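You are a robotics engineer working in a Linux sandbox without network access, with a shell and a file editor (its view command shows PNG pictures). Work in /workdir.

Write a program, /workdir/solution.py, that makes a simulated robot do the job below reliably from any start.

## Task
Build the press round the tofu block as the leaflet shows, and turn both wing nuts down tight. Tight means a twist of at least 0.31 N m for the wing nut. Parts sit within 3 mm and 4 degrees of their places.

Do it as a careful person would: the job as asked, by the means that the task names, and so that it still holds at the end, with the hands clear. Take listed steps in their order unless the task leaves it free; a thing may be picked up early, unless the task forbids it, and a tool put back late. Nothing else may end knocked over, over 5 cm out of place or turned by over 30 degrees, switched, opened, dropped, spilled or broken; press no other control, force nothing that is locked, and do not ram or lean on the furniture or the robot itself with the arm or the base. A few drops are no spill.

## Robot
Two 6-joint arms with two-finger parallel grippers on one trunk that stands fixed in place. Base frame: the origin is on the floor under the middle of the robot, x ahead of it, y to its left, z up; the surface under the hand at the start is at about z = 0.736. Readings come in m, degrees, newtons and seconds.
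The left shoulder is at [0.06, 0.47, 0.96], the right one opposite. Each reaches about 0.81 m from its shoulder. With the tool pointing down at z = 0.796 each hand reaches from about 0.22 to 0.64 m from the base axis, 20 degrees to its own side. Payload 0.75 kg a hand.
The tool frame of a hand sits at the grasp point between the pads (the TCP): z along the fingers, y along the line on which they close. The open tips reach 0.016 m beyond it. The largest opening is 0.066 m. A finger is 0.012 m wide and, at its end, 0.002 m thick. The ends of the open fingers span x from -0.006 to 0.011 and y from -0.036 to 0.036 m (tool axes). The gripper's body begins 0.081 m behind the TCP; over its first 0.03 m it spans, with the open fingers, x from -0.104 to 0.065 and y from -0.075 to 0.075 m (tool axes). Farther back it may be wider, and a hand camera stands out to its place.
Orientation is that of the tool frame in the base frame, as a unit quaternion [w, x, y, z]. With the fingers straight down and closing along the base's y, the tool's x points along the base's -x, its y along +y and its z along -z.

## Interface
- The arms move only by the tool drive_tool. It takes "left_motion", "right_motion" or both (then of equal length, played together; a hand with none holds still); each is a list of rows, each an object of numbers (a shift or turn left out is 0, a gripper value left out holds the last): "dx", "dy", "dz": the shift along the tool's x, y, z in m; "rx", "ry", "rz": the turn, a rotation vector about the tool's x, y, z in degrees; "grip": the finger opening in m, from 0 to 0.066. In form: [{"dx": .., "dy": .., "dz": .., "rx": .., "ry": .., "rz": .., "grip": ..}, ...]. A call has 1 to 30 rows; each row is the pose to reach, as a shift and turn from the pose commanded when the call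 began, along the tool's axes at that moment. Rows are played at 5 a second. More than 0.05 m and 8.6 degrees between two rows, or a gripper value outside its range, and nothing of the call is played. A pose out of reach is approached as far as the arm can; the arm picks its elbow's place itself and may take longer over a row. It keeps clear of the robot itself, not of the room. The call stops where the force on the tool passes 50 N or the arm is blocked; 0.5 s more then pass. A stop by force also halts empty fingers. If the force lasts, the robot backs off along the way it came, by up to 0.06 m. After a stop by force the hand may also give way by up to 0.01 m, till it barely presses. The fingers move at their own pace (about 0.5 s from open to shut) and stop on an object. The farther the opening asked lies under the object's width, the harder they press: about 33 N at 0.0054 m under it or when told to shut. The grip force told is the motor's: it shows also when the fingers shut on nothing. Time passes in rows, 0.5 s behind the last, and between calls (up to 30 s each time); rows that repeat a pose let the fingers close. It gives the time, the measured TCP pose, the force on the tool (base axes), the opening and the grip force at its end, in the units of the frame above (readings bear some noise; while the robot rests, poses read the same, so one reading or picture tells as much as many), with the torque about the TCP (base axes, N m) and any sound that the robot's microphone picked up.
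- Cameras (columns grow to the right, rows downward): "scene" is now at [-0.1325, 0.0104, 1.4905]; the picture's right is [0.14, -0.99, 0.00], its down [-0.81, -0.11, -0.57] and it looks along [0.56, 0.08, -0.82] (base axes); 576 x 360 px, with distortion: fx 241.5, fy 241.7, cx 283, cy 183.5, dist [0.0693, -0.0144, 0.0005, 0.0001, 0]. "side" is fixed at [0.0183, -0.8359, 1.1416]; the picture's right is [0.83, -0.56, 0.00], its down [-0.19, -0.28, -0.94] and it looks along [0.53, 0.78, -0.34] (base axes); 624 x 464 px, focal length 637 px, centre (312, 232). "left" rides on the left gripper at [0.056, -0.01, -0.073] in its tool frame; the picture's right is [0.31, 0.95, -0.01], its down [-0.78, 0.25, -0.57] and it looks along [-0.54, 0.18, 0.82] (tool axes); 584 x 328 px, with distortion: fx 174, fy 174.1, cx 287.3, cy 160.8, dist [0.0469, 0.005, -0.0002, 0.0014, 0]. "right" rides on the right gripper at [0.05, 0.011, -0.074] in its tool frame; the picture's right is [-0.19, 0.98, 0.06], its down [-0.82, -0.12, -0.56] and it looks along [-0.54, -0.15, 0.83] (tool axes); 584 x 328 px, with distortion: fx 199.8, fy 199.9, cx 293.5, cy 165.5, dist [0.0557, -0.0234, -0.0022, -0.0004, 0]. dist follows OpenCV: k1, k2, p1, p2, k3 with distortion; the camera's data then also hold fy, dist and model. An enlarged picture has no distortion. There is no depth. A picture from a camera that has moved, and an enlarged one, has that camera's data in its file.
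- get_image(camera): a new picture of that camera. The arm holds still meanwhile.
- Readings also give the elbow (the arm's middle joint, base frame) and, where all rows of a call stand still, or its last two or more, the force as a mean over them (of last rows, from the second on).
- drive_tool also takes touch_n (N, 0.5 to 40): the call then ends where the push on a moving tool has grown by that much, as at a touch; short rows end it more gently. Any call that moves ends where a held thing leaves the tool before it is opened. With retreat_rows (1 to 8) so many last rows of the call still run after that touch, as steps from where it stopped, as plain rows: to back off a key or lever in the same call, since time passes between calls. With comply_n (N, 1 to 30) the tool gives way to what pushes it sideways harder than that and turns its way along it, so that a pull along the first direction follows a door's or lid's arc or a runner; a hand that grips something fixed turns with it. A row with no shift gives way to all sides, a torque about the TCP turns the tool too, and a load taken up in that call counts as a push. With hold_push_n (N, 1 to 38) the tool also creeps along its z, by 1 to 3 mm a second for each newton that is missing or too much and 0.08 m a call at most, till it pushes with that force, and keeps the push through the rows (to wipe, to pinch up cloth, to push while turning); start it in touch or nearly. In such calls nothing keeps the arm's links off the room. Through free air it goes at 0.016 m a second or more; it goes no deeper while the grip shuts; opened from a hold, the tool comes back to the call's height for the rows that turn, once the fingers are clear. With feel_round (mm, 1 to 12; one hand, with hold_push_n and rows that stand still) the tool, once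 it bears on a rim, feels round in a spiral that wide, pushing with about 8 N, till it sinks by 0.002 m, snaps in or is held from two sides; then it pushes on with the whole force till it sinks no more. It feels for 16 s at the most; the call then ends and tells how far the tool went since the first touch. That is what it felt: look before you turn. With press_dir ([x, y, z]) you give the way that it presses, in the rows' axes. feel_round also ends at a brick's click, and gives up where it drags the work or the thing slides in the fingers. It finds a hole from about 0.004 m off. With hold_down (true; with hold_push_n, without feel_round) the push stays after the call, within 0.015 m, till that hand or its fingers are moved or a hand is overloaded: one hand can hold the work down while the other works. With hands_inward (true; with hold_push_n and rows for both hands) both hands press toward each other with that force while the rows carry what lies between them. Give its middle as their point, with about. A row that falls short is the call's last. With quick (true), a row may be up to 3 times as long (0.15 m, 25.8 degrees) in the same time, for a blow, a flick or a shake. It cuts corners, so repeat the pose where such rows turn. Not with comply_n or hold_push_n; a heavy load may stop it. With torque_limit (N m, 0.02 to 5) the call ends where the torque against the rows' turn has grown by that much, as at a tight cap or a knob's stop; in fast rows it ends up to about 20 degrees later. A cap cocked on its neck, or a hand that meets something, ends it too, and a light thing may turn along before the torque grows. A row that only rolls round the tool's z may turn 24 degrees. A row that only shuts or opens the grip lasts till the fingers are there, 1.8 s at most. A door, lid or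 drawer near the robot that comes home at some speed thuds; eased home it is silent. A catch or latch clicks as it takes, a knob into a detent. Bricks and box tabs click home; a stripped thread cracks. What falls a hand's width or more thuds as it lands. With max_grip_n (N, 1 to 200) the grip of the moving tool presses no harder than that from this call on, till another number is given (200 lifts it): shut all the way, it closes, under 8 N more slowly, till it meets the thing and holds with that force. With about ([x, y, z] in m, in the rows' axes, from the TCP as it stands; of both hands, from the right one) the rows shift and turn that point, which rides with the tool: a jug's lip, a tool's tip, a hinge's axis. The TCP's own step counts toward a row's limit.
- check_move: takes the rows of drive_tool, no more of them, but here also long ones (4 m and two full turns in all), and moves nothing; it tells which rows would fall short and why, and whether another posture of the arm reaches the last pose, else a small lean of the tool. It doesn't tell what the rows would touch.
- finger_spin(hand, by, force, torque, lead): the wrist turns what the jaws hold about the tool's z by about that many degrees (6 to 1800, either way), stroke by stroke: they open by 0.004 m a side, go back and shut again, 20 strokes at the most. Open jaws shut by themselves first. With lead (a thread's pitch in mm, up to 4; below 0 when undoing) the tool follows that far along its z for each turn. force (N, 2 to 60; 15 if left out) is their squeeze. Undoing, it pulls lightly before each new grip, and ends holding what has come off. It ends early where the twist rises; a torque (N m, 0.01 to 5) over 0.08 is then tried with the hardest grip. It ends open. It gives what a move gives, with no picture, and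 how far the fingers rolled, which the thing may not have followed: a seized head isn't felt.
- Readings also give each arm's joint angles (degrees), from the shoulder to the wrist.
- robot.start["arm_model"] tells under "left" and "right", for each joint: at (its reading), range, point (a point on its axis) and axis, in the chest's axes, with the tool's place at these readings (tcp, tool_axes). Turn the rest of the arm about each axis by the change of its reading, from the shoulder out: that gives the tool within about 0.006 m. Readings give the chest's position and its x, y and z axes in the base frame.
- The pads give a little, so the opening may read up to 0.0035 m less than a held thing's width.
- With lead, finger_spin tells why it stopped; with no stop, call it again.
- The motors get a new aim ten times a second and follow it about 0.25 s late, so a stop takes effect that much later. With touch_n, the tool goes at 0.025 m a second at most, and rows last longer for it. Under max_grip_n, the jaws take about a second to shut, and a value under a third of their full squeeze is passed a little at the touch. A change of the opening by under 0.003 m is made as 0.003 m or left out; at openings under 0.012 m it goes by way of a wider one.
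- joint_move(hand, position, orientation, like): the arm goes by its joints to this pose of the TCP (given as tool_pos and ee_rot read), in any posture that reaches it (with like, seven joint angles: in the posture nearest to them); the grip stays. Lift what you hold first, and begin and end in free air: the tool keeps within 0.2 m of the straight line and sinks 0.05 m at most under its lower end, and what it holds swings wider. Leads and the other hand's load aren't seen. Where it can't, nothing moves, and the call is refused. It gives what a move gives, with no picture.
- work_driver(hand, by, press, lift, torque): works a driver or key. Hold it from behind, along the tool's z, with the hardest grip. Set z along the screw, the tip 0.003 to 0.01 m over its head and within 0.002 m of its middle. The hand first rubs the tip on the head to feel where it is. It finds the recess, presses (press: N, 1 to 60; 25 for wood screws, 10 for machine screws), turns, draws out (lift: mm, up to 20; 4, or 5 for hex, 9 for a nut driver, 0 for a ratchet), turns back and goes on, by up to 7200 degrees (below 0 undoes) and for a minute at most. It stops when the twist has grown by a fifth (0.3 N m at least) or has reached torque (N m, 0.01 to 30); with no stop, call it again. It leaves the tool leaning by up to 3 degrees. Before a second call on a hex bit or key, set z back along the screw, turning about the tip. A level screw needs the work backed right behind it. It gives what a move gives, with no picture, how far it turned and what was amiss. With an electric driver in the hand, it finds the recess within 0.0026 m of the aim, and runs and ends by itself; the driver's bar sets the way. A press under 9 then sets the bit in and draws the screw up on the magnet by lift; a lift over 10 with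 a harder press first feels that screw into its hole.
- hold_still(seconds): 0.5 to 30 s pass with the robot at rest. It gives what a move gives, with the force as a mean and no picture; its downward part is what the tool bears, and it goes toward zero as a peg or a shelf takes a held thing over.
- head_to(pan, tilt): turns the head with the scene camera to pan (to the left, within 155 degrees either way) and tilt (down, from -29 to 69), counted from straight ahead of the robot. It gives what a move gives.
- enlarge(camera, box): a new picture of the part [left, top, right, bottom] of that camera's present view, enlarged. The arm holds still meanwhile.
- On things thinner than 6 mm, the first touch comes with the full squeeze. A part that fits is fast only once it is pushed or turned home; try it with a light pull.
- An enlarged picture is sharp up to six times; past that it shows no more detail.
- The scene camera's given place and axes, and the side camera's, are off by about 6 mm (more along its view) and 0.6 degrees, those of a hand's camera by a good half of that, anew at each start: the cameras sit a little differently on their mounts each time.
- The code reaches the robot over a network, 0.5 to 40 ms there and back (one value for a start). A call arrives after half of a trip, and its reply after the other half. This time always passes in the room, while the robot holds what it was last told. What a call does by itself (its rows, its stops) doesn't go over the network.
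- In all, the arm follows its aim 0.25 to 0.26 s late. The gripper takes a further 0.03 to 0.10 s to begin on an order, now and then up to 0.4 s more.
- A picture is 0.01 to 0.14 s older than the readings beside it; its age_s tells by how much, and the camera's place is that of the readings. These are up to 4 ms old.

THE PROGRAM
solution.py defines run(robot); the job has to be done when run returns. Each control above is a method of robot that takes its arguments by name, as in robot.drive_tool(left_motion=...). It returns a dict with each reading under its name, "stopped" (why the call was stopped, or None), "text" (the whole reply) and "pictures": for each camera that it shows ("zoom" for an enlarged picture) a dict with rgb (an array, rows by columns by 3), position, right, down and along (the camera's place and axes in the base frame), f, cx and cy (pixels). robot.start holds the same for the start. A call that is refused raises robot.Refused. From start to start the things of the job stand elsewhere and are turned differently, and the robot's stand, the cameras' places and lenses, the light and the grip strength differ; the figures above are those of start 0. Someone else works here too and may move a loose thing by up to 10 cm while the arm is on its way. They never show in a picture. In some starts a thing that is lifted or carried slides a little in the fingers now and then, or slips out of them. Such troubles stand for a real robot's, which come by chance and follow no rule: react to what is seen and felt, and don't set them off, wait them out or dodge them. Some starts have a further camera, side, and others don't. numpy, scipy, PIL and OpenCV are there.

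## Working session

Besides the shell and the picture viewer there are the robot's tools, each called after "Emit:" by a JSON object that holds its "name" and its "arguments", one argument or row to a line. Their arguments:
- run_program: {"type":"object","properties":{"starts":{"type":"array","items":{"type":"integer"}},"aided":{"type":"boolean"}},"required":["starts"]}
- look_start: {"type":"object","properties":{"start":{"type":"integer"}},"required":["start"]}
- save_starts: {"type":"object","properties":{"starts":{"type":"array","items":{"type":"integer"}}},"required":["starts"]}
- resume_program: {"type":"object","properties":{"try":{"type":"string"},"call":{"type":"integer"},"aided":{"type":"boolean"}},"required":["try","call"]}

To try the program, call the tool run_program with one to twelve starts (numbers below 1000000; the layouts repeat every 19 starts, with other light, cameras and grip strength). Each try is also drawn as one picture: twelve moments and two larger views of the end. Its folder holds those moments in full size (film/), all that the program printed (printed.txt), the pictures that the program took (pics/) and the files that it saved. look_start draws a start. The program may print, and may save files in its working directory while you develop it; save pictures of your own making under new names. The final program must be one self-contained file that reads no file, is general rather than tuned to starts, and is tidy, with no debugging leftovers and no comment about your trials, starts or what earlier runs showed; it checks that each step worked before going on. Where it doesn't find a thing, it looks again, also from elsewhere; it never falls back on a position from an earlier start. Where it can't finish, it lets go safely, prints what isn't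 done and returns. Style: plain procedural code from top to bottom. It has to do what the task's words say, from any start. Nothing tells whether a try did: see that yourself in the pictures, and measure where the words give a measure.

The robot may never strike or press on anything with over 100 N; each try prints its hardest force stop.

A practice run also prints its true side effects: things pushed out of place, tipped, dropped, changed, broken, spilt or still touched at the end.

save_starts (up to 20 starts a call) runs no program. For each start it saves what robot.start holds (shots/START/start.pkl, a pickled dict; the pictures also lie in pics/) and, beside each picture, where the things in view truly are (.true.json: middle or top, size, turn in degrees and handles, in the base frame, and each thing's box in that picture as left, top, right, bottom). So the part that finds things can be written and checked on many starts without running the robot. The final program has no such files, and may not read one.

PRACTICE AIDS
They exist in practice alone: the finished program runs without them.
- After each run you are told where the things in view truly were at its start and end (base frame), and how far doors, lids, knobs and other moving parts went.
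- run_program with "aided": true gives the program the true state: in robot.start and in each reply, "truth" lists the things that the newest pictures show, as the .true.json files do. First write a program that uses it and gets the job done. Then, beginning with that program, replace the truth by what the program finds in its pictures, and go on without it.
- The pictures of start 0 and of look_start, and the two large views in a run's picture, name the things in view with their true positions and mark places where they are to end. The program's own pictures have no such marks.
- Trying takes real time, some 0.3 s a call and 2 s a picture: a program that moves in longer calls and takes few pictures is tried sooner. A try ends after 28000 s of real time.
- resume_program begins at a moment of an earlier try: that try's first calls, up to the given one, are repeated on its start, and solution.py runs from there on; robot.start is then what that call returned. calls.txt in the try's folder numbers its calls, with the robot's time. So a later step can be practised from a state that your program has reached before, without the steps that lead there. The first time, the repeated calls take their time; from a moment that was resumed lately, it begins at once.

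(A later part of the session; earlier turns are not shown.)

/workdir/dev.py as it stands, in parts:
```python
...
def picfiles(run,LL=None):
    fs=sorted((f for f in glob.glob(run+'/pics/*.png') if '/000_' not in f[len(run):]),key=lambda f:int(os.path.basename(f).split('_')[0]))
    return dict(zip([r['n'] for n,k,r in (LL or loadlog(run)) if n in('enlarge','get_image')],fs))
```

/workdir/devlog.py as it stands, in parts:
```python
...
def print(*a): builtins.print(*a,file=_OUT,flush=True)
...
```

```bash
cd /workdir && cat src/i_steps.py src/n_run.py
```

```text
# ---------------------------------------------------------------- taking a part and setting it down

def grip_force(cell, part):
    """The tofu is held gently, and a little harder after each grip on it that failed."""
    failures = sum(kind == "tofu" for kind, _ in cell["failed grips"])
    return min(9 + 1.5 * failures, 12) if part["kind"] == "tofu" else 200


def part_ends(part):
    return np.array([-X, X]) * 0.8 * part["shape"]["corners"][:, 0].max()


def load_ends(arm):
    return carry_points(arm["hold"], part_ends(arm["held"]))


def see_load(cell, arm, factor=1):
    """Sees how the load sits in the fingers now; factor widens the search. Tells whether it was seen.

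    How far off a small part is hardly shows, so it is taken to slide mainly along the fingers.
    """
    part, tool = arm["held"], hand_pose(arm)
    if part["kind"] == "tofu":
        part["shape"] = finished(tofu_shape(np.clip(arm["opening"] / cell["size"], 40, 50)), cell["size"])
    part["pose"] = tool @ arm["hold"]
    sideways = 1.5 * MM if part["shape"]["span"] > 0.03 else 0.25 * MM * factor
    spread = factor * np.r_[sideways, 0.5 * MM, 1.5 * MM, 1 * DEG, 2.5 * DEG, 0.7 * DEG]
    seen = arm["opening"] > 1.5 * MM and look(cell, arm, part, spread, tool[:3, :3], carry_points(tool, Z * 0.012))
    arm["hold"] = inverse(hand_pose(arm)) @ part["pose"]
    return seen


def look_at_lying(cell, arm, part):
    """Sees where a part lies. Its turn doesn't show if it is round, and is then left as it was."""
    before, shape = dict(part), part["shape"]
    spread, axes = np.r_[3 * MM, 3 * MM, 0, 0, 0, 3 * DEG], part["pose"][:3, :3]
    if axes[2, 2] < 1 - 1e-9:
        spread = np.r_[1, 1, 1, 1 / shape["top"], 1 / shape["span"], 1 / shape["span"]] * 1.5 * MM
    if not look(cell, arm, part, spread, axes):
        raise Failed(f"the {part['kind']} is not where it was")
    if part["kind"] == "collar":
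        part["pose"] = part["pose"] @ turn(Z * yaw_of(inverse(part["pose"]) @ before["pose"]))
    if length(centre_of(part) - centre_of(before)) > 0.01:
        raise Failed(f"the {part['kind']} has been moved")


def close_round(cell, arm, part, grip, force):
    """Comes down from above the part and shuts the fingers on it."""
    goal, tips = part["pose"] @ grip["pose"], FINGERTIP + np.array([-Y, Y]) * grip["opening"] / 2
    for tolerance in (2.8 * MM, 4 * MM):
        line_up(cell, arm, shift(Z * min(grip["depth"] + 8 * MM, HOVER - 3 * MM)) @ goal, tips, 1.5 * MM)
        step_to(cell, arm, shift(Z * 5 * MM) @ goal, tips)
        sink(cell, arm, goal, tips, 1.2 * MM)
        centre(cell, arm, goal, tips, 1.2 * MM, 0.5)
        miss = difference(hand_pose(arm), goal)
        if length(miss[:3]) < tolerance:
            break
    else:
        raise Failed(f"the fingers did not get round the {part['kind']}")
    set_grip(cell, arm, 0, force)
    print('   pick miss', miss / U6, 'opening', arm["opening"] / MM, 'of', grip["width"] / MM)
    if arm["opening"] < 0.8 * grip["width"] - 4 * MM:
        raise Failed(f"the fingers missed the {part['kind']}")
    arm.update(held=part, hold=inverse(hand_pose(arm)) @ part["pose"], taken_from=part["pose"])


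def take_hold(cell, arm, part, grip, force):
    park(cell, arm)
    arm["grip"], cell["last grips"] = grip["opening"], [(part, grip["pose"])]
    travel(cell, arm, joints_for(arm, shift(Z * HOVER) @ part["pose"] @ grip["pose"]))
    look_at_lying(cell, arm, part)
    if not len(pick_options(cell, arm, part, subset(grip, None))["cost"]):
        raise Failed(f"the {part['kind']} has shifted")
    close_round(cell, arm, part, grip, force)


def check_load(cell, arm, factor=1):
    """Looks at the load, and fails if it has slid so far that the fingers barely have it."""
    if not see_load(cell, arm, factor):
        raise Failed(f"the {arm['held']['kind']} is not seen in the fingers")
    if carry_points(arm["taken_from"] @ inverse(arm["hold"]), FINGERTIP)[2] > arm["shallowest"]:
        raise Failed(f"the {arm['held']['kind']} has slid in the fingers")


def pick_up(cell, arm, part, grip):
    take_hold(cell, arm, part, grip, grip_force(cell, part))
    arm["hold"] = inverse(grip["settled"]) @ grip["pose"] @ arm["hold"]
    arm["shallowest"] = carry_points(part["pose"] @ grip["pose"], FINGERTIP)[2] + 0.5 * grip["depth"] + 2 * MM
    rise(cell, arm)
    forget_error(arm, LOCAL, 3)
    check_load(cell, arm, 2)


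def let_go(cell, arm, hover=HOVER):
    """Stops pressing, opens the fingers as far as there is room, and draws them off along their faces."""
    part, pose = arm["held"], hand_pose(arm)
    slack = np.minimum(arm["command"], arm["joints"] + leads(arm, arm["joints"]).mean(0))
    play(cell, [(arm, [np.where(np.arange(6) == 1, slack, arm["command"])])])
    if part:
        part.update(pose=pose @ arm["hold"], shape=cell["shapes"].get(part["kind"], part["shape"]))
    openings = np.clip(arm["opening"] + np.r_[9, 26, 16, 12, 7] * MM, 0.013, OPEN)
    set_grip(cell, arm, openings[room_costs(arm, np.array([pose] * 5), openings, obstacles(cell), 0.012).argmin()])
    arm["held"] = None
    print('      opened', arm['opening'] / MM)
    move_straight(cell, arm, shift(hover * (Z - pose[2, 1] * pose[:3, 1])) @ pose, 5 * MM)
    forget_error(arm, LOCAL, 3)


def set_down(cell, arm, spot):
    travel(cell, arm, np.clip(joints_for(arm, shift(Z * HOVER) @ spot @ inverse(arm["hold"])), LOWEST, HIGHEST))
    see_load(cell, arm, 2)
    goal, ends = spot @ inverse(arm["hold"]), load_ends(arm)
    line_up(cell, arm, shift(Z * 8 * MM) @ goal, ends, 2 * MM)
    sink(cell, arm, goal, ends, 0)
    let_go(cell, arm)


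def free_spot(cell, arm, near):
    """Where to leave the load near that pose, the tofu on its dish, and whether it comes to stand there."""
    part, tool, best = arm["held"], inverse(arm["hold"]), (np.inf, arm["taken_from"], False)
    rests, extras = rest_options(arm, part, tool[None], np.array([arm["opening"]]), 65)
    for (extra, rest), yaw in itertools.product(sorted(zip(extras[:, 0], rests), key=lambda pair: pair[0]), (0, np.pi)):
        if extra + 2 < best[0]:
            part["pose"] = level_pose(np.r_[near[:2, 3], 0], yaw_of(near) + yaw) @ rest
            on_dish = [dish["pose"] @ level_pose(Z * (DISH_FLOOR * MM - TABLE), yaw) @ rest
                       for dish in parts_of(cell, "dish") if part["kind"] == "tofu"]
            spots = np.reshape(on_dish + list(free_motions(cell, [part]) @ part["pose"]), (-1, 4, 4))
            costs = extra + hand_costs(arm, spots @ tool, arm["opening"] + 0.01, obstacles(cell, part), 7 * MM)
            costs[1:] += 20 * len(on_dish)
            costs += np.linalg.norm((spots - near)[:, :2, ::3], axis=1) @ [0.3, 3] * (10 if near[2, 2] > 0.9 else 1)
            best = min([best] + [(cost, spot, extra < 10) for cost, spot in zip(costs, spots)], key=lambda one: one[0])
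    print('   spot', best[0], best[2], (best[1][:3, 3] - Z * TABLE) / MM, Rotation.from_matrix(best[1][:3, :3]).as_euler('ZYX') / DEG)
    return best[1:]


def put_away(cell, arm, near):
    part = arm["held"]
    spot, stands = free_spot(cell, arm, near)
    set_down(cell, arm, spot)
    if stands:
        spot = level_pose(np.r_[spot[:2, 3], lowest(part["shape"], spot)], yaw_of(spot))
    part["pose"] = shift((centre_of(part) - centre_of(dict(part, pose=spot))) * [1, 1, 0]) @ spot


def stage(cell, plan):
    """Slides or carries a part to another spot on the table."""
    arm, part, grip, spot = plan["arm"], plan["part"], plan["grip"], plan["spot"]
    if plan["slide"]:
        take_hold(cell, arm, part, grip, min(grip_force(cell, part), 20))
        part.setdefault("home", part["pose"])
        offsets = [inverse(part["pose"]) @ other["pose"] for other in plan["group"]]
        follow(cell, [(arm, joints_for(arm, shift(Z * MM) @ plan["tools"]))], 6 * MM, False)
        let_go(cell, arm)
        set_poses(plan["group"], twist(difference(spot, part["pose"]) * [1, 1, 0, 0, 0, 1], spot[:3, 3]) @ spot @ offsets)
    else:
        pick_up(cell, arm, part, grip)
        put_away(cell, arm, spot)
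    review(cell)


def press_on(cell, arm, part, tool):
    """Presses the shut fingertips on the part, in that pose of the tool."""
    park(cell, arm)
    arm["grip"], touch = 0.0, inverse(part["pose"]) @ tool
    cell["last grips"] = [(part, touch)]
    travel(cell, arm, joints_for(arm, shift(Z * 0.015) @ tool))
    look_at_lying(cell, arm, part)
    goal = part["pose"] @ touch
    line_up(cell, arm, shift(Z * 7 * MM) @ goal, [FINGERTIP], 1.5 * MM)
    sink(cell, arm, goal, [FINGERTIP], -2 * MM)
    step_to(cell, arm, hand_pose(arm), [FINGERTIP], False, 0.027 * length((goal[:3, 3] - arm["shoulder"])[:2]) ** 2)
    print('   pressing', difference(goal, hand_pose(arm)) / U6, cell['robot'].last[arm['side'] + '_contact_force'])


def drag(cell, plan):
    arm, part = plan["arm"], plan["part"]
    press_on(cell, arm, part, plan["tool"])
    path = straight_path(arm, plan["drag"] @ hand_pose(arm))
    follow(cell, [(arm, path + np.eye(6)[1] * 1.2 * DEG)], 4 * MM, False)
    part["pose"] = plan["drag"] @ part["pose"]
    rise(cell, arm)
    review(cell)

# ---------------------------------------------------------------- the whole job

def dish_offset(cell):
    """How far the dish was slid and turned, as a share of what is allowed."""
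    offsets = [offset_from(dish["pose"], dish["home"]) for dish in parts_of(cell, "dish") if "home" in dish]
    return max((max(length(offset[:2]) / 0.05, abs(offset[5]) / (30 * DEG)) for offset in offsets), default=0)


def return_dish(cell):
    cell["dish moves"] += 1
    review(cell)
    dish = parts_of(cell, "dish")[0]
    home = turned_like(dish["home"], dish["pose"])
    x, y, yaw = combinations(*[(-1, -0.5, 0, 0.5, 1)] * 3)
    spots = np.array([twist(offset, home[:3, 3]) @ home for offset in np.c_[x, y, 0 * x, np.outer(yaw, Z) * 12] * 0.02])
    costs = np.where(gaps(dish["shape"], spots, obstacles(cell, dish)) > 4 * MM, x ** 2 + y ** 2 + yaw ** 2, np.inf)
    plan = staging_plan(cell, [dish], spots @ inverse(dish["pose"]), costs)
    if not np.isfinite(plan["cost"]):
        raise Failed("the dish can't be put back")
    print('DISH', plan['cost'], gd(plan['grip']), difference(plan['spot'], home) / U6)
    stage(cell, plan)


def steps_left(cell):
    """What is not done yet, in its order."""
    done = {"survey": cell["fixtures"], "base": cell["pulled"], **{kind: not free_places(cell, kind) for kind in STEPS},
            "dish": dish_offset(cell) < 0.72 or cell["dish moves"] > 2,
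            "tightening": sum(nut["resisted"] > 1 for nut in built_nuts(cell)) == 2}
    return [step for step in done if not done[step]]


def do_step(cell, step, failures):
    if step == "survey":
        survey(cell, (0, 12, -12)[failures % 3])
    elif step == "base":
        pull_base(cell)
    elif step == "dish":
        return_dish(cell)
    elif step == "tightening":
        tighten_nuts(cell)
    else:
        build_in(cell, step)


def free_hand(cell, arm):
    """Stands the load somewhere safe if there still is one, and opens the fingers."""
    part = arm["held"]
    lifted = part and length((part["pose"] - arm["taken_from"])[:3, 3]) > 4 * MM
    if lifted and not among(part, cell["built"]) and part["kind"] != "dish":
        set_grip(cell, arm, 0, grip_force(cell, part))
        if arm["opening"] < 2 * MM:
            arm["held"] = None
        else:
            move_straight(cell, arm, shift(Z * 0.02) @ hand_pose(arm), 5 * MM)
            see_load(cell, arm, 3)
            put_away(cell, arm, part["pose"])
    if any(length(centre_of(nut) - hand_pose(arm)[:3, 3]) < 0.025 for nut in built_nuts(cell)):
        set_grip(cell, arm, OPEN)
        rise(cell, arm)
    elif arm["held"] or arm["grip"] == 0:
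        let_go(cell, arm)


def recover(cell):
    """Frees the hands and looks at everything anew. The part that was last handled is searched for afresh."""
    for arm in cell["arms"]:
        free_hand(cell, arm)
    for part, pose in cell.pop("last grips", ()):
        cell["failed grips"].append((part["kind"], pose))
        if part["kind"] != "dish" and not among(part, cell["built"]):
            forget_part(cell, part)
    review(cell)
    inspect(cell)


def withdraw(cell, arm):
    """Frees the hand and takes it away from the work."""
    for _ in range(3):
        try:
            free_hand(cell, arm)
            park(cell, *(other for other in cell["arms"] if other is not arm))
            return
        except (Failed, cell["robot"].Refused) as trouble:
            print(f"Trouble in letting go: {trouble}.")


def report(cell):
    faults = steps_left(cell) + [f"the {part['kind']} is {astray(cell, part, 0) / MM:.0f} mm off its place"
                                 for part in cell["built"] if astray(cell, part, 0) > 3 * MM]
    faults += ["the dish is not back in its place"] * int(dish_offset(cell) > 1)
    print(f"Not done: {', '.join(faults)}." if faults else "The press is built and both nuts are tight.")


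def new_cell(robot):
    """All that is known about the robot and the things on the table."""
    return {"robot": robot, "arms": [new_arm(robot.start, side) for side in SIDES], "parts": [], "built": [],
            "fixtures": [], "failed grips": [], "pulled": False, "rebuilt": False, "dish moves": 0}


def run(robot):
    """Does step after step. Where one fails, it frees the hands, looks at everything anew and goes on from there."""
    cell, failures = new_cell(robot), 0
    for _ in range(70):
        try:
            if failures and "survey" not in steps_left(cell):
                recover(cell)
            do_step(cell, steps_left(cell)[0], failures)
            failures = 0
        except (Failed, robot.Refused) as trouble:
            print(f"Trouble: {trouble}.")
            failures += 1
        if failures > 5 or not steps_left(cell):
            break
    for arm in cell["arms"]:
        withdraw(cell, arm)
    report(cell)
```

```bash
cd /workdir && cat m.py; python - <<'E'
import dev
f=dev.picfiles('runs/038_start160')
for c in list(range(236,262))+list(range(426,535)):
    if c in f: print(c,f[c])
E
cat src/g_look.py | sed -n 1,200p
```

```text
# m.py run cols scale names...
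import sys,glob,cv2,numpy as np
run=glob.glob('/workdir/runs/%03d_*'%int(sys.argv[1]) if sys.argv[1].isdigit() else '/workdir/runs/'+sys.argv[1])[0]; cols=int(sys.argv[2]); W=int(sys.argv[3])
fs=[f for n in sys.argv[4:] for f in sorted(glob.glob(run+'/'+n))]; ims=[cv2.imread(f) for f in fs]
ims=[cv2.resize(i,(W,W*i.shape[0]//i.shape[1]),interpolation=cv2.INTER_AREA if i.shape[1]>W else cv2.INTER_CUBIC) for i in ims]; h=max(i.shape[0] for i in ims)
M=np.zeros((h*((len(ims)+cols-1)//cols),W*cols,3),np.uint8)
for k,i in enumerate(ims):
    cv2.putText(i,fs[k].split('/')[-1][:-4],(3,12),0,.4,(0,255,255)); M[(k//cols)*h:(k//cols)*h+i.shape[0],(k%cols)*W:(k%cols+1)*W]=i
cv2.imwrite('/tmp/m.png',M)
239 runs/038_start160/pics/271_left.png
240 runs/038_start160/pics/272_zoom.png
242 runs/038_start160/pics/274_left.png
243 runs/038_start160/pics/275_zoom.png
245 runs/038_start160/pics/277_left.png
246 runs/038_start160/pics/278_zoom.png
250 runs/038_start160/pics/283_left.png
251 runs/038_start160/pics/284_zoom.png
259 runs/038_start160/pics/292_left.png
260 runs/038_start160/pics/293_zoom.png
261 runs/038_start160/pics/294_scene.png
426 runs/038_start160/pics/464_scene.png
428 runs/038_start160/pics/466_zoom.png
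430 runs/038_start160/pics/468_right.png
431 runs/038_start160/pics/469_zoom.png
447 runs/038_start160/pics/485_right.png
448 runs/038_start160/pics/486_zoom.png
459 runs/038_start160/pics/498_right.png
460 runs/038_start160/pics/499_zoom.png
462 runs/038_start160/pics/501_zoom.png
464 runs/038_start160/pics/503_left.png
465 runs/038_start160/pics/504_zoom.png
479 runs/038_start160/pics/519_left.png
480 runs/038_start160/pics/520_zoom.png
490 runs/038_start160/pics/530_left.png
491 runs/038_start160/pics/531_zoom.png
494 runs/038_start160/pics/534_zoom.png
496 runs/038_start160/pics/536_right.png
497 runs/038_start160/pics/537_zoom.png
514 runs/038_start160/pics/555_right.png
515 runs/038_start160/pics/556_zoom.png
528 runs/038_start160/pics/569_right.png
529 runs/038_start160/pics/570_zoom.png
531 runs/038_start160/pics/572_zoom.png
532 runs/038_start160/pics/573_zoom.png
533 runs/038_start160/pics/574_zoom.png
534 runs/038_start160/pics/575_zoom.png
# ---------------------------------------------------------------- looking

PART_COUNTS = {"tofu": 1, "wide side": 2, "plate": 1, "narrow side": 2, "bar": 1, "wide end": 2, "narrow end": 2,
               "collar": 2, "nut": 2}
REVERSIBLE = ("tofu", "wide side", "wide end", "bar", "collar")
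UPPER_ARM_SHAPE, FOREARM_SHAPE = box_shape((-35, -45, 0), (95, 45, 335)), box_shape((-32, -35, -310), (32, 35, 25))


def hand_body(arm, margin=1.5 * MM):
    return dict(shape=gripper_shape(arm["opening"], arm["mount"][:3, 3]), pose=hand_pose(arm), margin=margin)


def finger_body(arm):
    body = hand_body(arm, 0.8 * MM)
    body["shape"]["solids"] = body["shape"]["solids"][:4]
    return body


def arm_bodies(cell):
    bodies = []
    for arm in cell["arms"]:
        frames = twist(arm["error"][WHOLE], MIDDLE) @ arm_frames(arm, arm["joints"])
        bodies += [hand_body(arm, 3 * MM), dict(shape=UPPER_ARM_SHAPE, pose=frames[1]),
                   dict(shape=FOREARM_SHAPE, pose=frames[3])]
    return bodies


def enlarged(cell, name, pose, points):
    """An enlarged picture in which that camera, at that pose, shows these points."""
    picture = cell["robot"].start["pictures"][name]
    whole = np.array(picture["rgb"].shape[1::-1])
    pixels = project(dict(pose=pose, f=picture["f"], centre=(picture["cx"], picture["cy"])), points)[0]
    size = whole * np.clip((np.ptp(pixels, axis=0) / whole).max(), 1 / 6, 0.98)
    corner = np.clip((pixels.min(0) + pixels.max(0) - size) / 2, 0, whole - size)
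    return cell["robot"].enlarge(camera=name, box=np.r_[corner, corner + size].astype(int).tolist())["pictures"]["zoom"]


def scene_view(cell, points):
    pose = cell["scene"]["pose"]
    return make_view(enlarged(cell, "scene", pose, points), cell["scene"]["grey"], pose, arm_bodies(cell), cell["parts"])


def hand_view(cell, arm, points=None):
    side, pose = arm["side"], hand_pose(arm) @ arm["mount"]
    if points is None:
        picture = cell["robot"].get_image(camera=side)["pictures"][side]
    else:
        picture = enlarged(cell, side, pose, points)
    return dict(make_view(picture, arm["grey"], pose, [finger_body(arm)], cell["parts"]), joints=arm["joints"])


def table_views(cell):
    return [scene_view(cell, box_corners((NEAR, y - 0.3, TABLE), (FAR, y + 0.3, TABLE + 0.03))) for y in (-0.3, 0, 0.3)]


def fit_hand(arm, own_views, other_views, bodies, freedoms, others=()):
    """A fit in which the hand may be elsewhere than thought. Gives the tool's pose and the doubt about it."""
    joints = own_views[0]["joints"]
    tool = dict(pose=true_pose(arm, joints))
    riders = [tool] + [body for body in bodies if body is arm["held"]]
    for view in own_views:
        view["pose"], view["hiding"][0]["pose"] = tool["pose"] @ arm["mount"], tool["pose"]
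        riders += [view, view["hiding"][0]]
    effects = error_effects(arm, joints)
    free = freedom(riders, tool["pose"][:3, 3], effects @ arm["doubt"] @ effects.T)
    fit(own_views + other_views, bodies, [free] + freedoms, others)
    return tool["pose"], free["doubt"]


def resize(cell, size):
    cell.update(size=size, shapes=part_shapes(size))
    for part in cell["parts"]:
        part["shape"] = cell["shapes"][part["kind"]]


def find_base(cell, views):
    """Finds the base; how far off it seems tells the size of all the parts."""
    eye = cell["scene"]["pose"][:3, 3]
    found = []
    for size in np.arange(0.93, 1.14, 0.05) * MM:
        for base in search(views[1:2], part_shapes(size)["base"], 0, [], 1):
            fit(views, [base], [freedom([base], base["pose"][:3, 3], [0.02, 0.01, 0.02, 0, 0, DEG])])
            factor = (eye[2] - TABLE) / (eye[2] - base["pose"][2, 3])
            base["pose"][:3, 3] = eye + (base["pose"][:3, 3] - eye) * factor
            found.append(dict(base, kind="base", size=size * factor))
    cell["base"] = max(found, key=lambda base: base["match"], default=dict(match=0))
    if cell["base"]["match"] < 0.7:
        raise Failed("the base was not found")
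    cell["parts"] = [cell["base"]]
    resize(cell, cell["base"]["size"])


def missing_kinds(cell):
    return [kind for kind, count in PART_COUNTS.items() for _ in range(count - len(parts_of(cell, kind)))]


def standing_height(kind):
    return DISH_FLOOR * MM if kind == "tofu" else 0


def find_standing_parts(cell, views):
    for kind in missing_kinds(cell):
        found = search(views, cell["shapes"][kind], standing_height(kind), cell["parts"], 6)
        if found and found[0]["match"] > 0.86:
            cell["parts"].append(dict(found[0], kind=kind))
        if not found or found[0]["match"] < 0.9: print('  search', kind, [('%.2f' % f['match'], (f['pose'][:3, 3] / MM).round()) for f in found[:2]])


def find_dish(cell):
    """Finds the dish under the tofu, and its size, unless it shows better where it was."""
    tofu, known = parts_of(cell, "tofu")[0], parts_of(cell, "dish")
    cell["parts"] = [part for part in cell["parts"] if not among(part, known)]
    view = scene_view(cell, centre_of(tofu) + ring_ways(8) * 0.11)
    pose = level_pose(np.r_[centre_of(tofu)[:2], TABLE], yaw_of(tofu["pose"]))
    dishes = [dict(kind="dish", shape=finished(dish_shape(), size * MM), pose=pose) for size in np.arange(0.93, 1.13, 0.02)]
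    for dish in dishes:
        fit([view], [dish], [sliding(dish, 8 * MM, 5 * DEG)], cell["parts"])
    print('  dish', [round(d['match'], 2) for d in known + dishes])
    cell["parts"].append(max(known + dishes, key=lambda dish: dish["match"]))
    cell["parts"][-1].update({"home": dish["home"] for dish in known if "home" in dish})


def parts_of(cell, kind):
    return [part for part in cell["parts"] if part["kind"] == kind]


def forget_part(cell, part):
    cell["parts"] = [other for other in cell["parts"] if other is not part]


def press_parts(cell):
    return [cell["base"]] + cell["built"]


def frame_parts(cell):
    """The boards and the plate, which can slide on the base together."""
    return cell["built"][1:10]


def loose_parts(cell):
    return [part for part in cell["parts"] if not among(part, press_parts(cell))]


def covered(cell, part):
    """Whether this is the tofu under the plate, of which too little shows to measure it."""
    return part["kind"] == "tofu" and not free_places(cell, "plate")


def lookout_joints(arm):
    """High poses from which a hand's camera sees its side of the table."""
    side = np.sign(arm["shoulder"][1])
    poses = []
    for x, y, tilt, aside, spin in ((0.42, 0.33, 0, 0, -130), (0.58, 0.33, 15, 15, -60), (0.52, 0.18, 20, -20, 0),
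                                    (0.42, 0.08, 25, 15, 70), (0.36, 0.17, 0, -10, 140)):
        bearing = np.arctan2(side * y - arm["shoulder"][1], x - arm["shoulder"][0])
        poses.append(level_pose((x, side * y, TABLE + 0.21), bearing) @ turn(np.r_[aside, -tilt, 0] * DEG)
                     @ turn(Y * np.pi) @ turn(-Z * side * spin * DEG))
    return joints_for(arm, np.array(poses))


def relearn(arm, sightings, stretch):
    forget_error(arm, slice(None))
    forget_error(arm, STRETCH, stretch)
    for view, free in sightings:
        tool = view["pose"] @ inverse(arm["mount"])
        learn_error(arm, view["joints"], tool, free["doubt"])
        forget_error(arm, LOCAL)


def calibrate(cell, scene_views):
    """Finds where the cameras truly sit, how the arms err, and how large the parts truly are."""
    parts, sightings = cell["parts"], []
    for arm in cell["arms"]:
        views = []
        for joints in lookout_joints(arm):
            follow(cell, [(arm, [joints])], 0.045)
            views.append(hand_view(cell, arm))
        park(cell)
        on_tool = [dict(view, pose=arm["mount"], hiding=[]) for view in views]
        fit(on_tool, [dict(finger_body(arm), pose=np.eye(4), margin=0)],
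            [freedom(on_tool, arm["mount"][:3, 3], [3 * MM] * 3 + [0.25 * DEG] * 3)])
        arm["mount"] = on_tool[0]["pose"]
        good = []
        for least, view in itertools.product((0.7, 0.55, 0.45), views):
            if not among(view, good):
                tool, doubt = fit_hand(arm, [view], [], parts, [])
                if view["match"] > least:
                    learn_error(arm, view["joints"], tool, doubt)
                    forget_error(arm, LOCAL, 4)
                    good.append(view)
        if len(good) < 3:
            raise Failed(f"the {arm['side']} hand's camera did not find the parts")
        sightings.append([(view, freedom([view] + view["hiding"], view["hiding"][0]["pose"][:3, 3],
                                         [2 * MM] * 3 + [0.5 * DEG] * 3)) for view in good])
    head = freedom(scene_views + [cell["scene"]], cell["base"]["pose"][:3, 3], [2 * MM] * 3 + [0.6 * DEG] * 3)
    fit(scene_views + [view for own in sightings for view, _ in own], parts,
        [head] + [free for own in sightings for _, free in own] + [sliding(part, 2 * MM, 2 * DEG) for part in parts[1:]],
        rounds=4, guess=False)
    for arm, own in zip(cell["arms"], sightings):
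        relearn(arm, own, 1)
```

```bash
cd /workdir && python m.py 038_start160 3 520 pics/272_zoom.png pics/469_zoom.png pics/486_zoom.png pics/499_zoom.png pics/501_zoom.png pics/556_zoom.png pics/570_zoom.png pics/572_zoom.png pics/466_zoom.png
```

```text
(no output)
```

View /tmp/m.png

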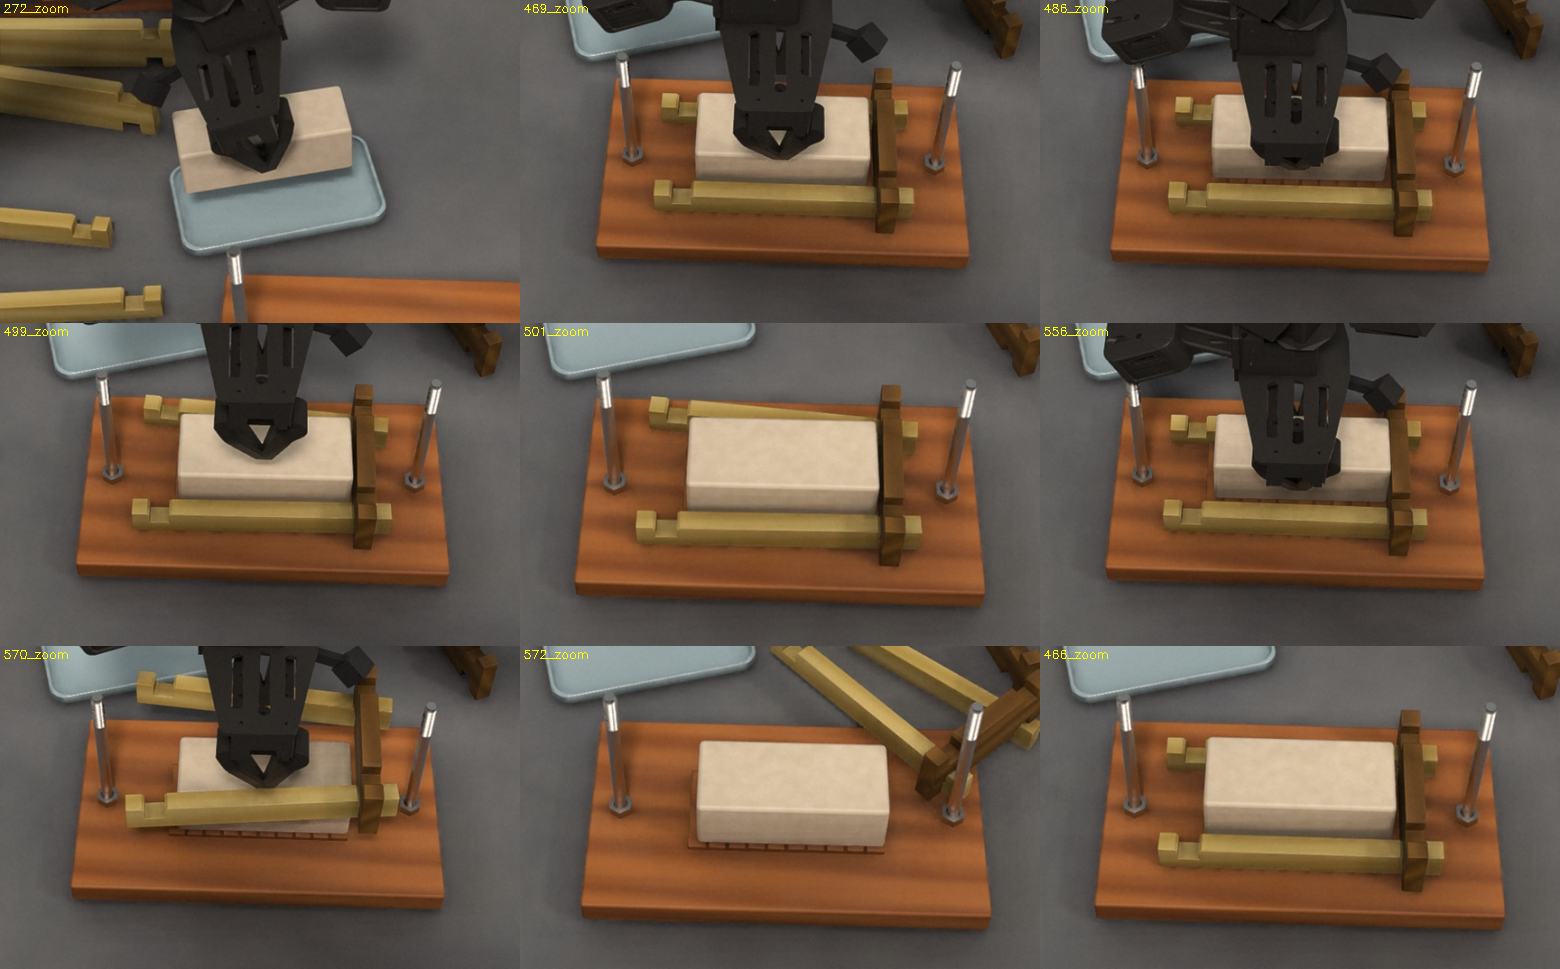

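```bash
cd /workdir && sed -n 1,190p src/h_plan.py
```

```text
# ---------------------------------------------------------------- choosing grips and ways

# Ways to pinch a part, in mm: turns of the closing line, width, places along and across that line, heights of the
# fingertips, top of the faces.
PINCHES = {"tofu": [([0], 50, 0, (0, 10, 20, 32, 44), (12, 18, 24), 38)],
           "dish": [([90], 3, 71, (0, 12, 24), (6, 7.5), 12), ([0], 3, 39, (0, 28, 56), (6, 7.5), 12)],
           "narrow side": [([0], 12, 0, (0, 20, 40, 52), (7, 11), 20), ([90], 11.25, 79.4, (0,), (12.5, 14), 20)],
           "wide end": [([0], 12, 0, (0, 10, 20, 47), (26, 32), 40)],
           "wide side": [([0], 12, 0, (0, 20, 40, 52), (25, 30, 32), 40)],
           "narrow end": [([0], 12, 0, (0, 10, 20, 47), (7, 11), 20)],
           "plate": [([0], 24, 0, (0, 14, 27), (17, 22, 25), 33)],
           "bar": [([0], 28, 0, (0, 20, 45, 80, 108), (5, 9, 12), 18)],
           "collar": [(range(0, 180, 15), 21, 0, (0,), (4, 6), 10)],
           "nut": [([-20, 0, 20], 16, 0, (0,), (4, 6), 10), ([90], WING_SPAN, 0, (0,), (9,), 20),
                   ([0], WING, 0, (15, 17), (11,), 19)]}
# Ways to pinch a part that has fallen over, from any side: closing line, width, and x, y and z of the middle.
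FALLEN_PINCHES = {"tofu": [(Y, 50, (0,), 0, (20,)), (Z, 40, (0,), 10, (20,))],
                  "narrow side": [(X, 11.25, (79.4,), 0, (15, 16.5)), (Y, 12, (0, 40), 0, (4, 10)),
                                  (Z, 20, (0, 40), 0, (10,))],
                  "wide end": [(X, 11.25, (47.4,), 0, (3.5, 5, 35, 36.5)), (Y, 12, (0, 20), 0, (10, 30)),
                               (Z, 40, (0, 20), 0, (20,))],
                  "wide side": [(X, 11.25, (79.4,), 0, (3.5, 5, 35, 36.5)), (Y, 12, (0, 40), 0, (10, 30)),
                                (Z, 40, (0, 40), 0, (20,))],
                  "narrow end": [(Y, 12, (20,), 0, (10,)), (Z, 20, (18,), 0, (10,))],
                  "plate": [(Y, 55, (0, 20), 0, (6,)), (Y, 24, (0, 20), 0, (23,)), (Z, 12, (0, 20), 19, (6,))],
                  "bar": [(Y, 28, (0, 45), 0, (9,)), (Z, 18, (0, 45), 5, (9,))],
                  "collar": [(X, 21, (0,), 0, (5,)), (Z, 10, (0,), 0, (5,))],
                  "nut": [(X, WING_SPAN, (0,), 0, (11.5, 14))]}
# By how many degrees a part may lean when it is let go, and still come to stand.
RIGHTING = {"tofu": 46, "narrow side": 12, "wide end": 7, "wide side": 7, "narrow end": 12, "plate": 55, "bar": 50,
            "collar": 50, "nut": 38}
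TILTS, LEANS = (0, 12, 24, 34, 42, 48), (0, 7, 15, 22, 29, 36, 42)
SAFE_OFFSET = {"tofu": 12, "plate": 25}
FINGERTIP = np.r_[2.7, 0, TIP] * MM


def both_signs(values):
    return sorted({sign * value for value in values for sign in (-1, 1)})


def combinations(*choices):
    return np.array(list(itertools.product(*choices)), float).T


def pinch_poses(tips, spin, tilt, lean, flip):
    """Tool poses with the fingertips at these points, tilted about the closing line and leaning across it."""
    poses = np.tile(np.eye(4), (len(spin), 1, 1))
    poses[:, :3, :3] = (Rotation.from_euler("ZYX", np.c_[spin, 180 + tilt, lean] * DEG)
                        * Rotation.from_rotvec(np.outer(flip * DEG, Z))).as_matrix()
    poses[:, :3, 3] = tips
    return poses @ shift(-FINGERTIP)


def fallen(part):
    return part["pose"][2, 2] < 0.9


def slant_costs(tools, most=52):
    slant = np.arccos(np.clip(-tools[..., 2, 2], -1, 1)) / DEG
    return np.where(slant < most, 0.3 * (slant / 45) ** 2 + 2 * ramp(slant, 40, 52) ** 2, np.inf)


def upright_grips(part, spins, width, aside, places, heights, top):
    """Grips from above on a standing part. A board that is pinched askew settles square."""
    kind, size, safe = part["kind"], part["shape"]["size"], SAFE_OFFSET.get(part["kind"], 45)
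    side, place, tilt, lean, spin, height, flip = combinations(
        *(both_signs(values) for values in ((aside,), places, TILTS, LEANS if len(places) > 1 else (0,))),
        spins, heights, (0, 180))
    tips = Rotation.from_rotvec(np.outer(spin * DEG, Z)).apply(np.c_[place, side, height]) * size
    depth = top - height - width / 2 * abs(np.tan(lean * DEG)) * np.cos(tilt * DEG) + 5 * abs(np.sin(tilt * DEG))
    cost = (0.6 * (tilt / 45) ** 2 + (lean / 10) ** 2 + np.minimum((place / safe) ** 2, 1.5)
            + 0.05 * (height - heights[0]) + np.where(depth > 1, 6 * ramp(depth, 6, 1) ** 2, np.inf))
    balanced = (abs(place) < 1.2 * safe) & (kind != "dish") & ((lean == 0) | (kind != "tofu"))
    coaxial = shift(X * FINGERTIP * (width == WING_SPAN))
    return dict(pose=pinch_poses(tips, spin, tilt, lean, flip) @ coaxial,
                settled=pinch_poses(tips, spin, tilt, lean * (width not in (BOARD, WING)), flip) @ coaxial,
                placing=(tilt == 0) & (width == WING_SPAN) if kind == "nut" else balanced & (abs(lean) < 10),
                balanced=balanced, width=np.full(len(cost), width * size), depth=depth * size, cost=cost)


def fallen_grips(part, line, width, places, aside, heights):
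    size = part["shape"]["size"]
    *middle, tilt, lean, beyond, flip = combinations(
        both_signs(places), both_signs([aside]), heights, range(0, 360, 5), [0] if line[0] else both_signs(LEANS[::2]),
        (0, 2, 4), (0, 180))
    poses = turn(np.cross(Y, line) * 90 * DEG) @ pinch_poses(0, 0 * tilt, tilt, lean, flip)
    poses[:, :3, 3] += (np.transpose(middle) + poses[:, :3, 2] * (beyond - width * abs(lean) / 120)[:, None]) * size
    cost = slant_costs(part["pose"] @ poses) + 0.1 * (4 - beyond) + abs(middle[0]) / 150 + (lean / 12) ** 2
    return dict(pose=poses, settled=poses, placing=cost < 0, balanced=lean == 0, width=np.full(len(cost), width * size),
                depth=np.full(len(cost), 0.01), cost=cost)


def grips_on(cell, part):
    """Poses of the tool in the part's frame, with their widths and costs. One that has failed before costs more."""
    pinches, maker = (FALLEN_PINCHES, fallen_grips) if fallen(part) else (PINCHES, upright_grips)
    families = [maker(part, *pinch) for pinch in pinches[part["kind"]]]
    grips = {name: np.concatenate([family[name] for family in families]) for name in families[0]}
    return ranked(grips, sum(0.6 * (abs(grips["pose"] - pose).max((1, 2)) < 0.05)
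                             for kind, pose in cell["failed grips"] if kind == part["kind"]))


def subset(grips, which):
    return {name: values[which] for name, values in grips.items()}


def ranked(grips, extra):
    """The grips with that much more cost, the cheapest first and without those that can't be."""
    costs = grips["cost"] + extra
    return subset(dict(grips, cost=costs), np.argsort(costs)[:np.isfinite(costs).sum()])


def obstacles(cell, *but):
    """What a hand has to keep clear of. Guards keep it well off the tofu's top and out from under the bar."""
    guards = [dict(shape=cell["shapes"][part["kind"] + " guard"], pose=part["pose"])
              for part in cell["built"] if part["kind"] in ("tofu", "bar") and not among(part, but)]
    return [body for body in cell["parts"] + cell["fixtures"] if not among(body, but)] + guards


def reach_costs(arm, poses):
    joints = joints_for(arm, poses)
    costs = (ramp(joints[..., 2], 55 * DEG, 26 * DEG) ** 2 + ramp(joints[..., 4], 35 * DEG, 14 * DEG) ** 2
             + ramp(abs(joints[..., 5]), 150 * DEG, 168 * DEG) + 0.5 * ramp(joints[..., 1], 66 * DEG, 69 * DEG))
    return np.where(within_limits(joints), costs, np.inf)


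def room_costs(arm, poses, openings, bodies, wanted):
    """What it costs that the hand has less than the wanted room; room under the fingertips counts threefold."""
    rooms = np.zeros(len(poses))
    for opening in np.unique(openings):
        own = poses[openings == opening]
        shape = gripper_shape(min(opening, OPEN), arm["mount"][:3, 3])
        room = gaps(shape, own, bodies, wanted)
        tight = (room > 0) & (room < wanted)
        room[tight] = np.minimum(3 * room[tight], gaps(shape, shift(Z * 4 * MM) @ own[tight], bodies, wanted))
        rooms[openings == opening] = np.minimum(room, 3 * (lowest(shape, own) - TABLE))
    return np.where(rooms > 0, 4 * ramp(rooms, wanted, 0) ** 2, np.inf)


def hand_costs(arm, poses, openings, bodies, wanted, hover=HOVER):
    """How hard it is for the arm to come down to these poses with the wanted room round its hand; inf if it can't."""
    costs = np.maximum(reach_costs(arm, poses), reach_costs(arm, shift(Z * hover) @ poses))
    reached = np.isfinite(costs)
    costs[reached] += room_costs(arm, poses[reached], np.broadcast_to(openings, costs.shape)[reached], bodies, wanted)
    return costs


def openings_for(widths):
    return np.clip(widths + np.c_[[26, 16, 8]] * MM, 0.013, OPEN)


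def pick_options(cell, arm, part, grips):
    """The grips by which the arm can take the part, each with its opening, the best first."""
    bodies = obstacles(cell, part) if part["kind"] == "dish" else obstacles(cell)
    openings = openings_for(grips["width"])
    costs = np.array([hand_costs(arm, part["pose"] @ grips["pose"], opening, bodies, 7 * MM) for opening in openings])
    return ranked(dict(grips, opening=np.choose(costs.argmin(0), openings)), costs.min(0))


def place_costs(cell, arm, part, aims, tools, widths):
    """For each aim (a pose for the part, and how far above it must hover) and grip, how hard it is to get there."""
    return np.array([hand_costs(arm, aim["pose"] @ tools, widths + 4 * MM, obstacles(cell, part), 5 * MM, aim["hover"])
                     for aim in aims])


def placing_grips(cell, arm, part, aims, grips):
    """The grips by which the arm can put the part in, the best first. It may swing a little between the fingers."""
    grips = subset(grips, grips["placing"])
    tools, firsts, same = np.unique(grips["settled"], axis=0, return_index=True, return_inverse=True)
    costs = [place_costs(cell, arm, part, aims, tools @ turn(Y * swing * DEG, FINGERTIP), grips["width"][firsts]).min(0)
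             for swing in (0, -3, 3)]
    return ranked(grips, (costs[0] + np.isinf(costs[1:]).sum(0))[same.ravel()])


def rest_options(arm, part, tools, widths, slant=52):
    """Ways to leave the part on the table, and what each costs with each grip. Under 10, it comes to stand.

    A narrow end that lies flat can only be stood up by way of its end; what is upside down is first tipped over.
    """
    kind, shares = part["kind"], np.linspace(0, 1, 5)
    rests = [(0, RIGHTING[kind] * share + over, 1.5 * share ** 2)
             for share in shares for over in {0, -180 * (kind in REVERSIBLE)}]
    rests += [(90, 0, 10)] * (kind == "narrow end") + [(0, 90, 20), (0, 125, 30), (0, 140, 30)]
    pitch, roll, cost = np.r_[rests, np.multiply(rests, [-1, -1, 1])].T
    poses = lying_poses(part["shape"], np.c_[np.zeros((len(cost), 4)), pitch, roll] * DEG)
    costs = [slant_costs(pose @ tools, slant) + room_costs(arm, pose @ tools, widths + 0.01, [], 7 * MM) for pose in poses]
    return poses, cost[:, None] + costs


def righting_grips(arm, part, grips):
    """The grips that bring a fallen part nearest to standing, the best first."""
```

```bash
cd /workdir && grep -h -A14 '^ADJUST tofu' runs/03[0-8]_*/out.txt | grep -E '^ADJUST tofu|pick miss' | cut -c1-110 | sed 's/  */ /g' | head -70; grep -n 'FINGERTIP\b' src/a_*.py src/b_*.py src/e_*.py src/f_*.py | head; sed -n '/^def gripper_shape/,/^def [a-f,h-z]/p' src/b_shapes.py | head -60
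```

```text
ADJUST tofu 0.4 right at [ 0. 0. 19.] tilt 0 lean 0 w53 o66
ADJUST tofu 0.1 left at [ 0. 0. 13.] tilt -12 lean -0 w54 o66
 pick miss [ 0.1 0.8 -0.7 0.4 -0.1 0. ] opening 45.199999999999996 of 54.15156209830259
ADJUST tofu 0.1 left at [ 0. 0. 13.] tilt -12 lean -0 w54 o66
ADJUST tofu 0.0 right at [ 0. 0. 12.] tilt 0 lean 0 w50 o66
 pick miss [ 0.2 0.2 -0.2 -0.2 -0.2 0.2] opening 41.8 of 50.08859529639168
ADJUST tofu 0.4 right at [ 0. 0. 18.] tilt 0 lean 0 w50 o66
ADJUST tofu 0.4 right at [ 0. 0. 18.] tilt 0 lean 0 w50 o66
ADJUST tofu 0.0 left at [ 0. 0. 12.] tilt -12 lean -0 w50 o66
def gripper_shape(opening, lens):
    """The gripper in its tool frame; lens is the place of its camera. Only the fingers' ends have lines."""
    shape = new_shape()
    sections = ((-2.3, 7.7, 0, 1.6, TIP), (-14.4, 14.2, 3.4, 16.6, -17), (-28, 28, 5, 27, -40), (-27, 27, 6, 27, -50),
                (-20, 20, 6, 27, -72))
    for side in (-1, 1):
        levels = np.array([[(x, side * (opening / MM / 2 + y), z) for x, y in ((x0, y0), (x1, y0), (x1, y1), (x0, y1))]
                           for x0, x1, y0, y1, z in sections])
        tip, upper = levels[:2]
        faces = unit(np.cross(np.roll(tip, -1, 0) - tip, upper - tip))
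        faces *= np.sign(((tip - levels[:2].mean((0, 1))) * faces).sum(1))[:, None]
        for i in range(4):
            add_line(shape, tip[i], upper[i], faces[i - 1], faces[i], 0.1, BLACK)
            add_line(shape, tip[i - 1], tip[i], faces[i - 1], Z, 0.1, BLACK)
        add_solid(shape, np.concatenate(levels[:2]), BLACK)
        add_solid(shape, np.concatenate(levels[1:]), BLACK)
    rail = box_corners((-20, -75, -101), (20, 75, -74))
    flange = box_corners((-21, -75, -101), (21, 75, -96)) + box_corners((-37, -20, -101), (37, 20, -96))
    motor = box_corners((-42, -16, -190), (20, 16, -101))
    bracket = [(x, y, z) for y in (-22, 22)
               for x, z in ((-42, -135), (-42, -116), (-104, -92), (-118, -116), (-76, -140))]
    camera = box_corners(lens / MM - (10, 15, 24), lens / MM + (20, 15, 6))
    for corners in (rail, flange, motor, bracket, camera):
        add_solid(shape, corners, BLACK)
    shape = finished(shape, MM)
    shape["edges"] = distinct_ways(np.r_[shape["along"], [Z]])
    return shape


def gaps(shape, poses, bodies, far=0.03):
    """For each pose of the shape, how far it is at least from the nearest of the bodies (far at the most)."""
    result = np.full(len(poses), far)
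    for body in bodies:
        other = body["shape"]
        local = inverse(body["pose"]) @ np.asarray(poses)
        axes = local[:, :3, :3].swapaxes(1, 2)
        corners = shape["corners"] @ axes + local[:, None, :3, 3]
        apart = np.maximum(corners.min(1) - other["corners"].max(0), other["corners"].min(0) - corners.max(1))
        near = np.flatnonzero(apart.max(1) < far)
        if len(near):
            crossed = np.cross((shape["edges"] @ axes[near])[:, :, None], other["edges"]).reshape(len(near), -1, 3)
            ways = np.concatenate([unit(crossed + 1e-6), shape["faces"] @ axes[near],
                                   np.tile(other["faces"], (len(near), 1, 1))], 1).swapaxes(1, 2)
            own, theirs = (np.float32(points @ ways) for points in (corners[near], other["corners"]))
            low, high = (end.reduceat(own, shape["firsts"], 1)[:, :, None] for end in (np.minimum, np.maximum))
            under, over = (end.reduceat(theirs, other["firsts"], 1)[:, None] for end in (np.minimum, np.maximum))
            result[near] = np.minimum(result[near], np.maximum(low - over, under - high).max(3).min((1, 2)))
    return result


def centre_of(body):
```

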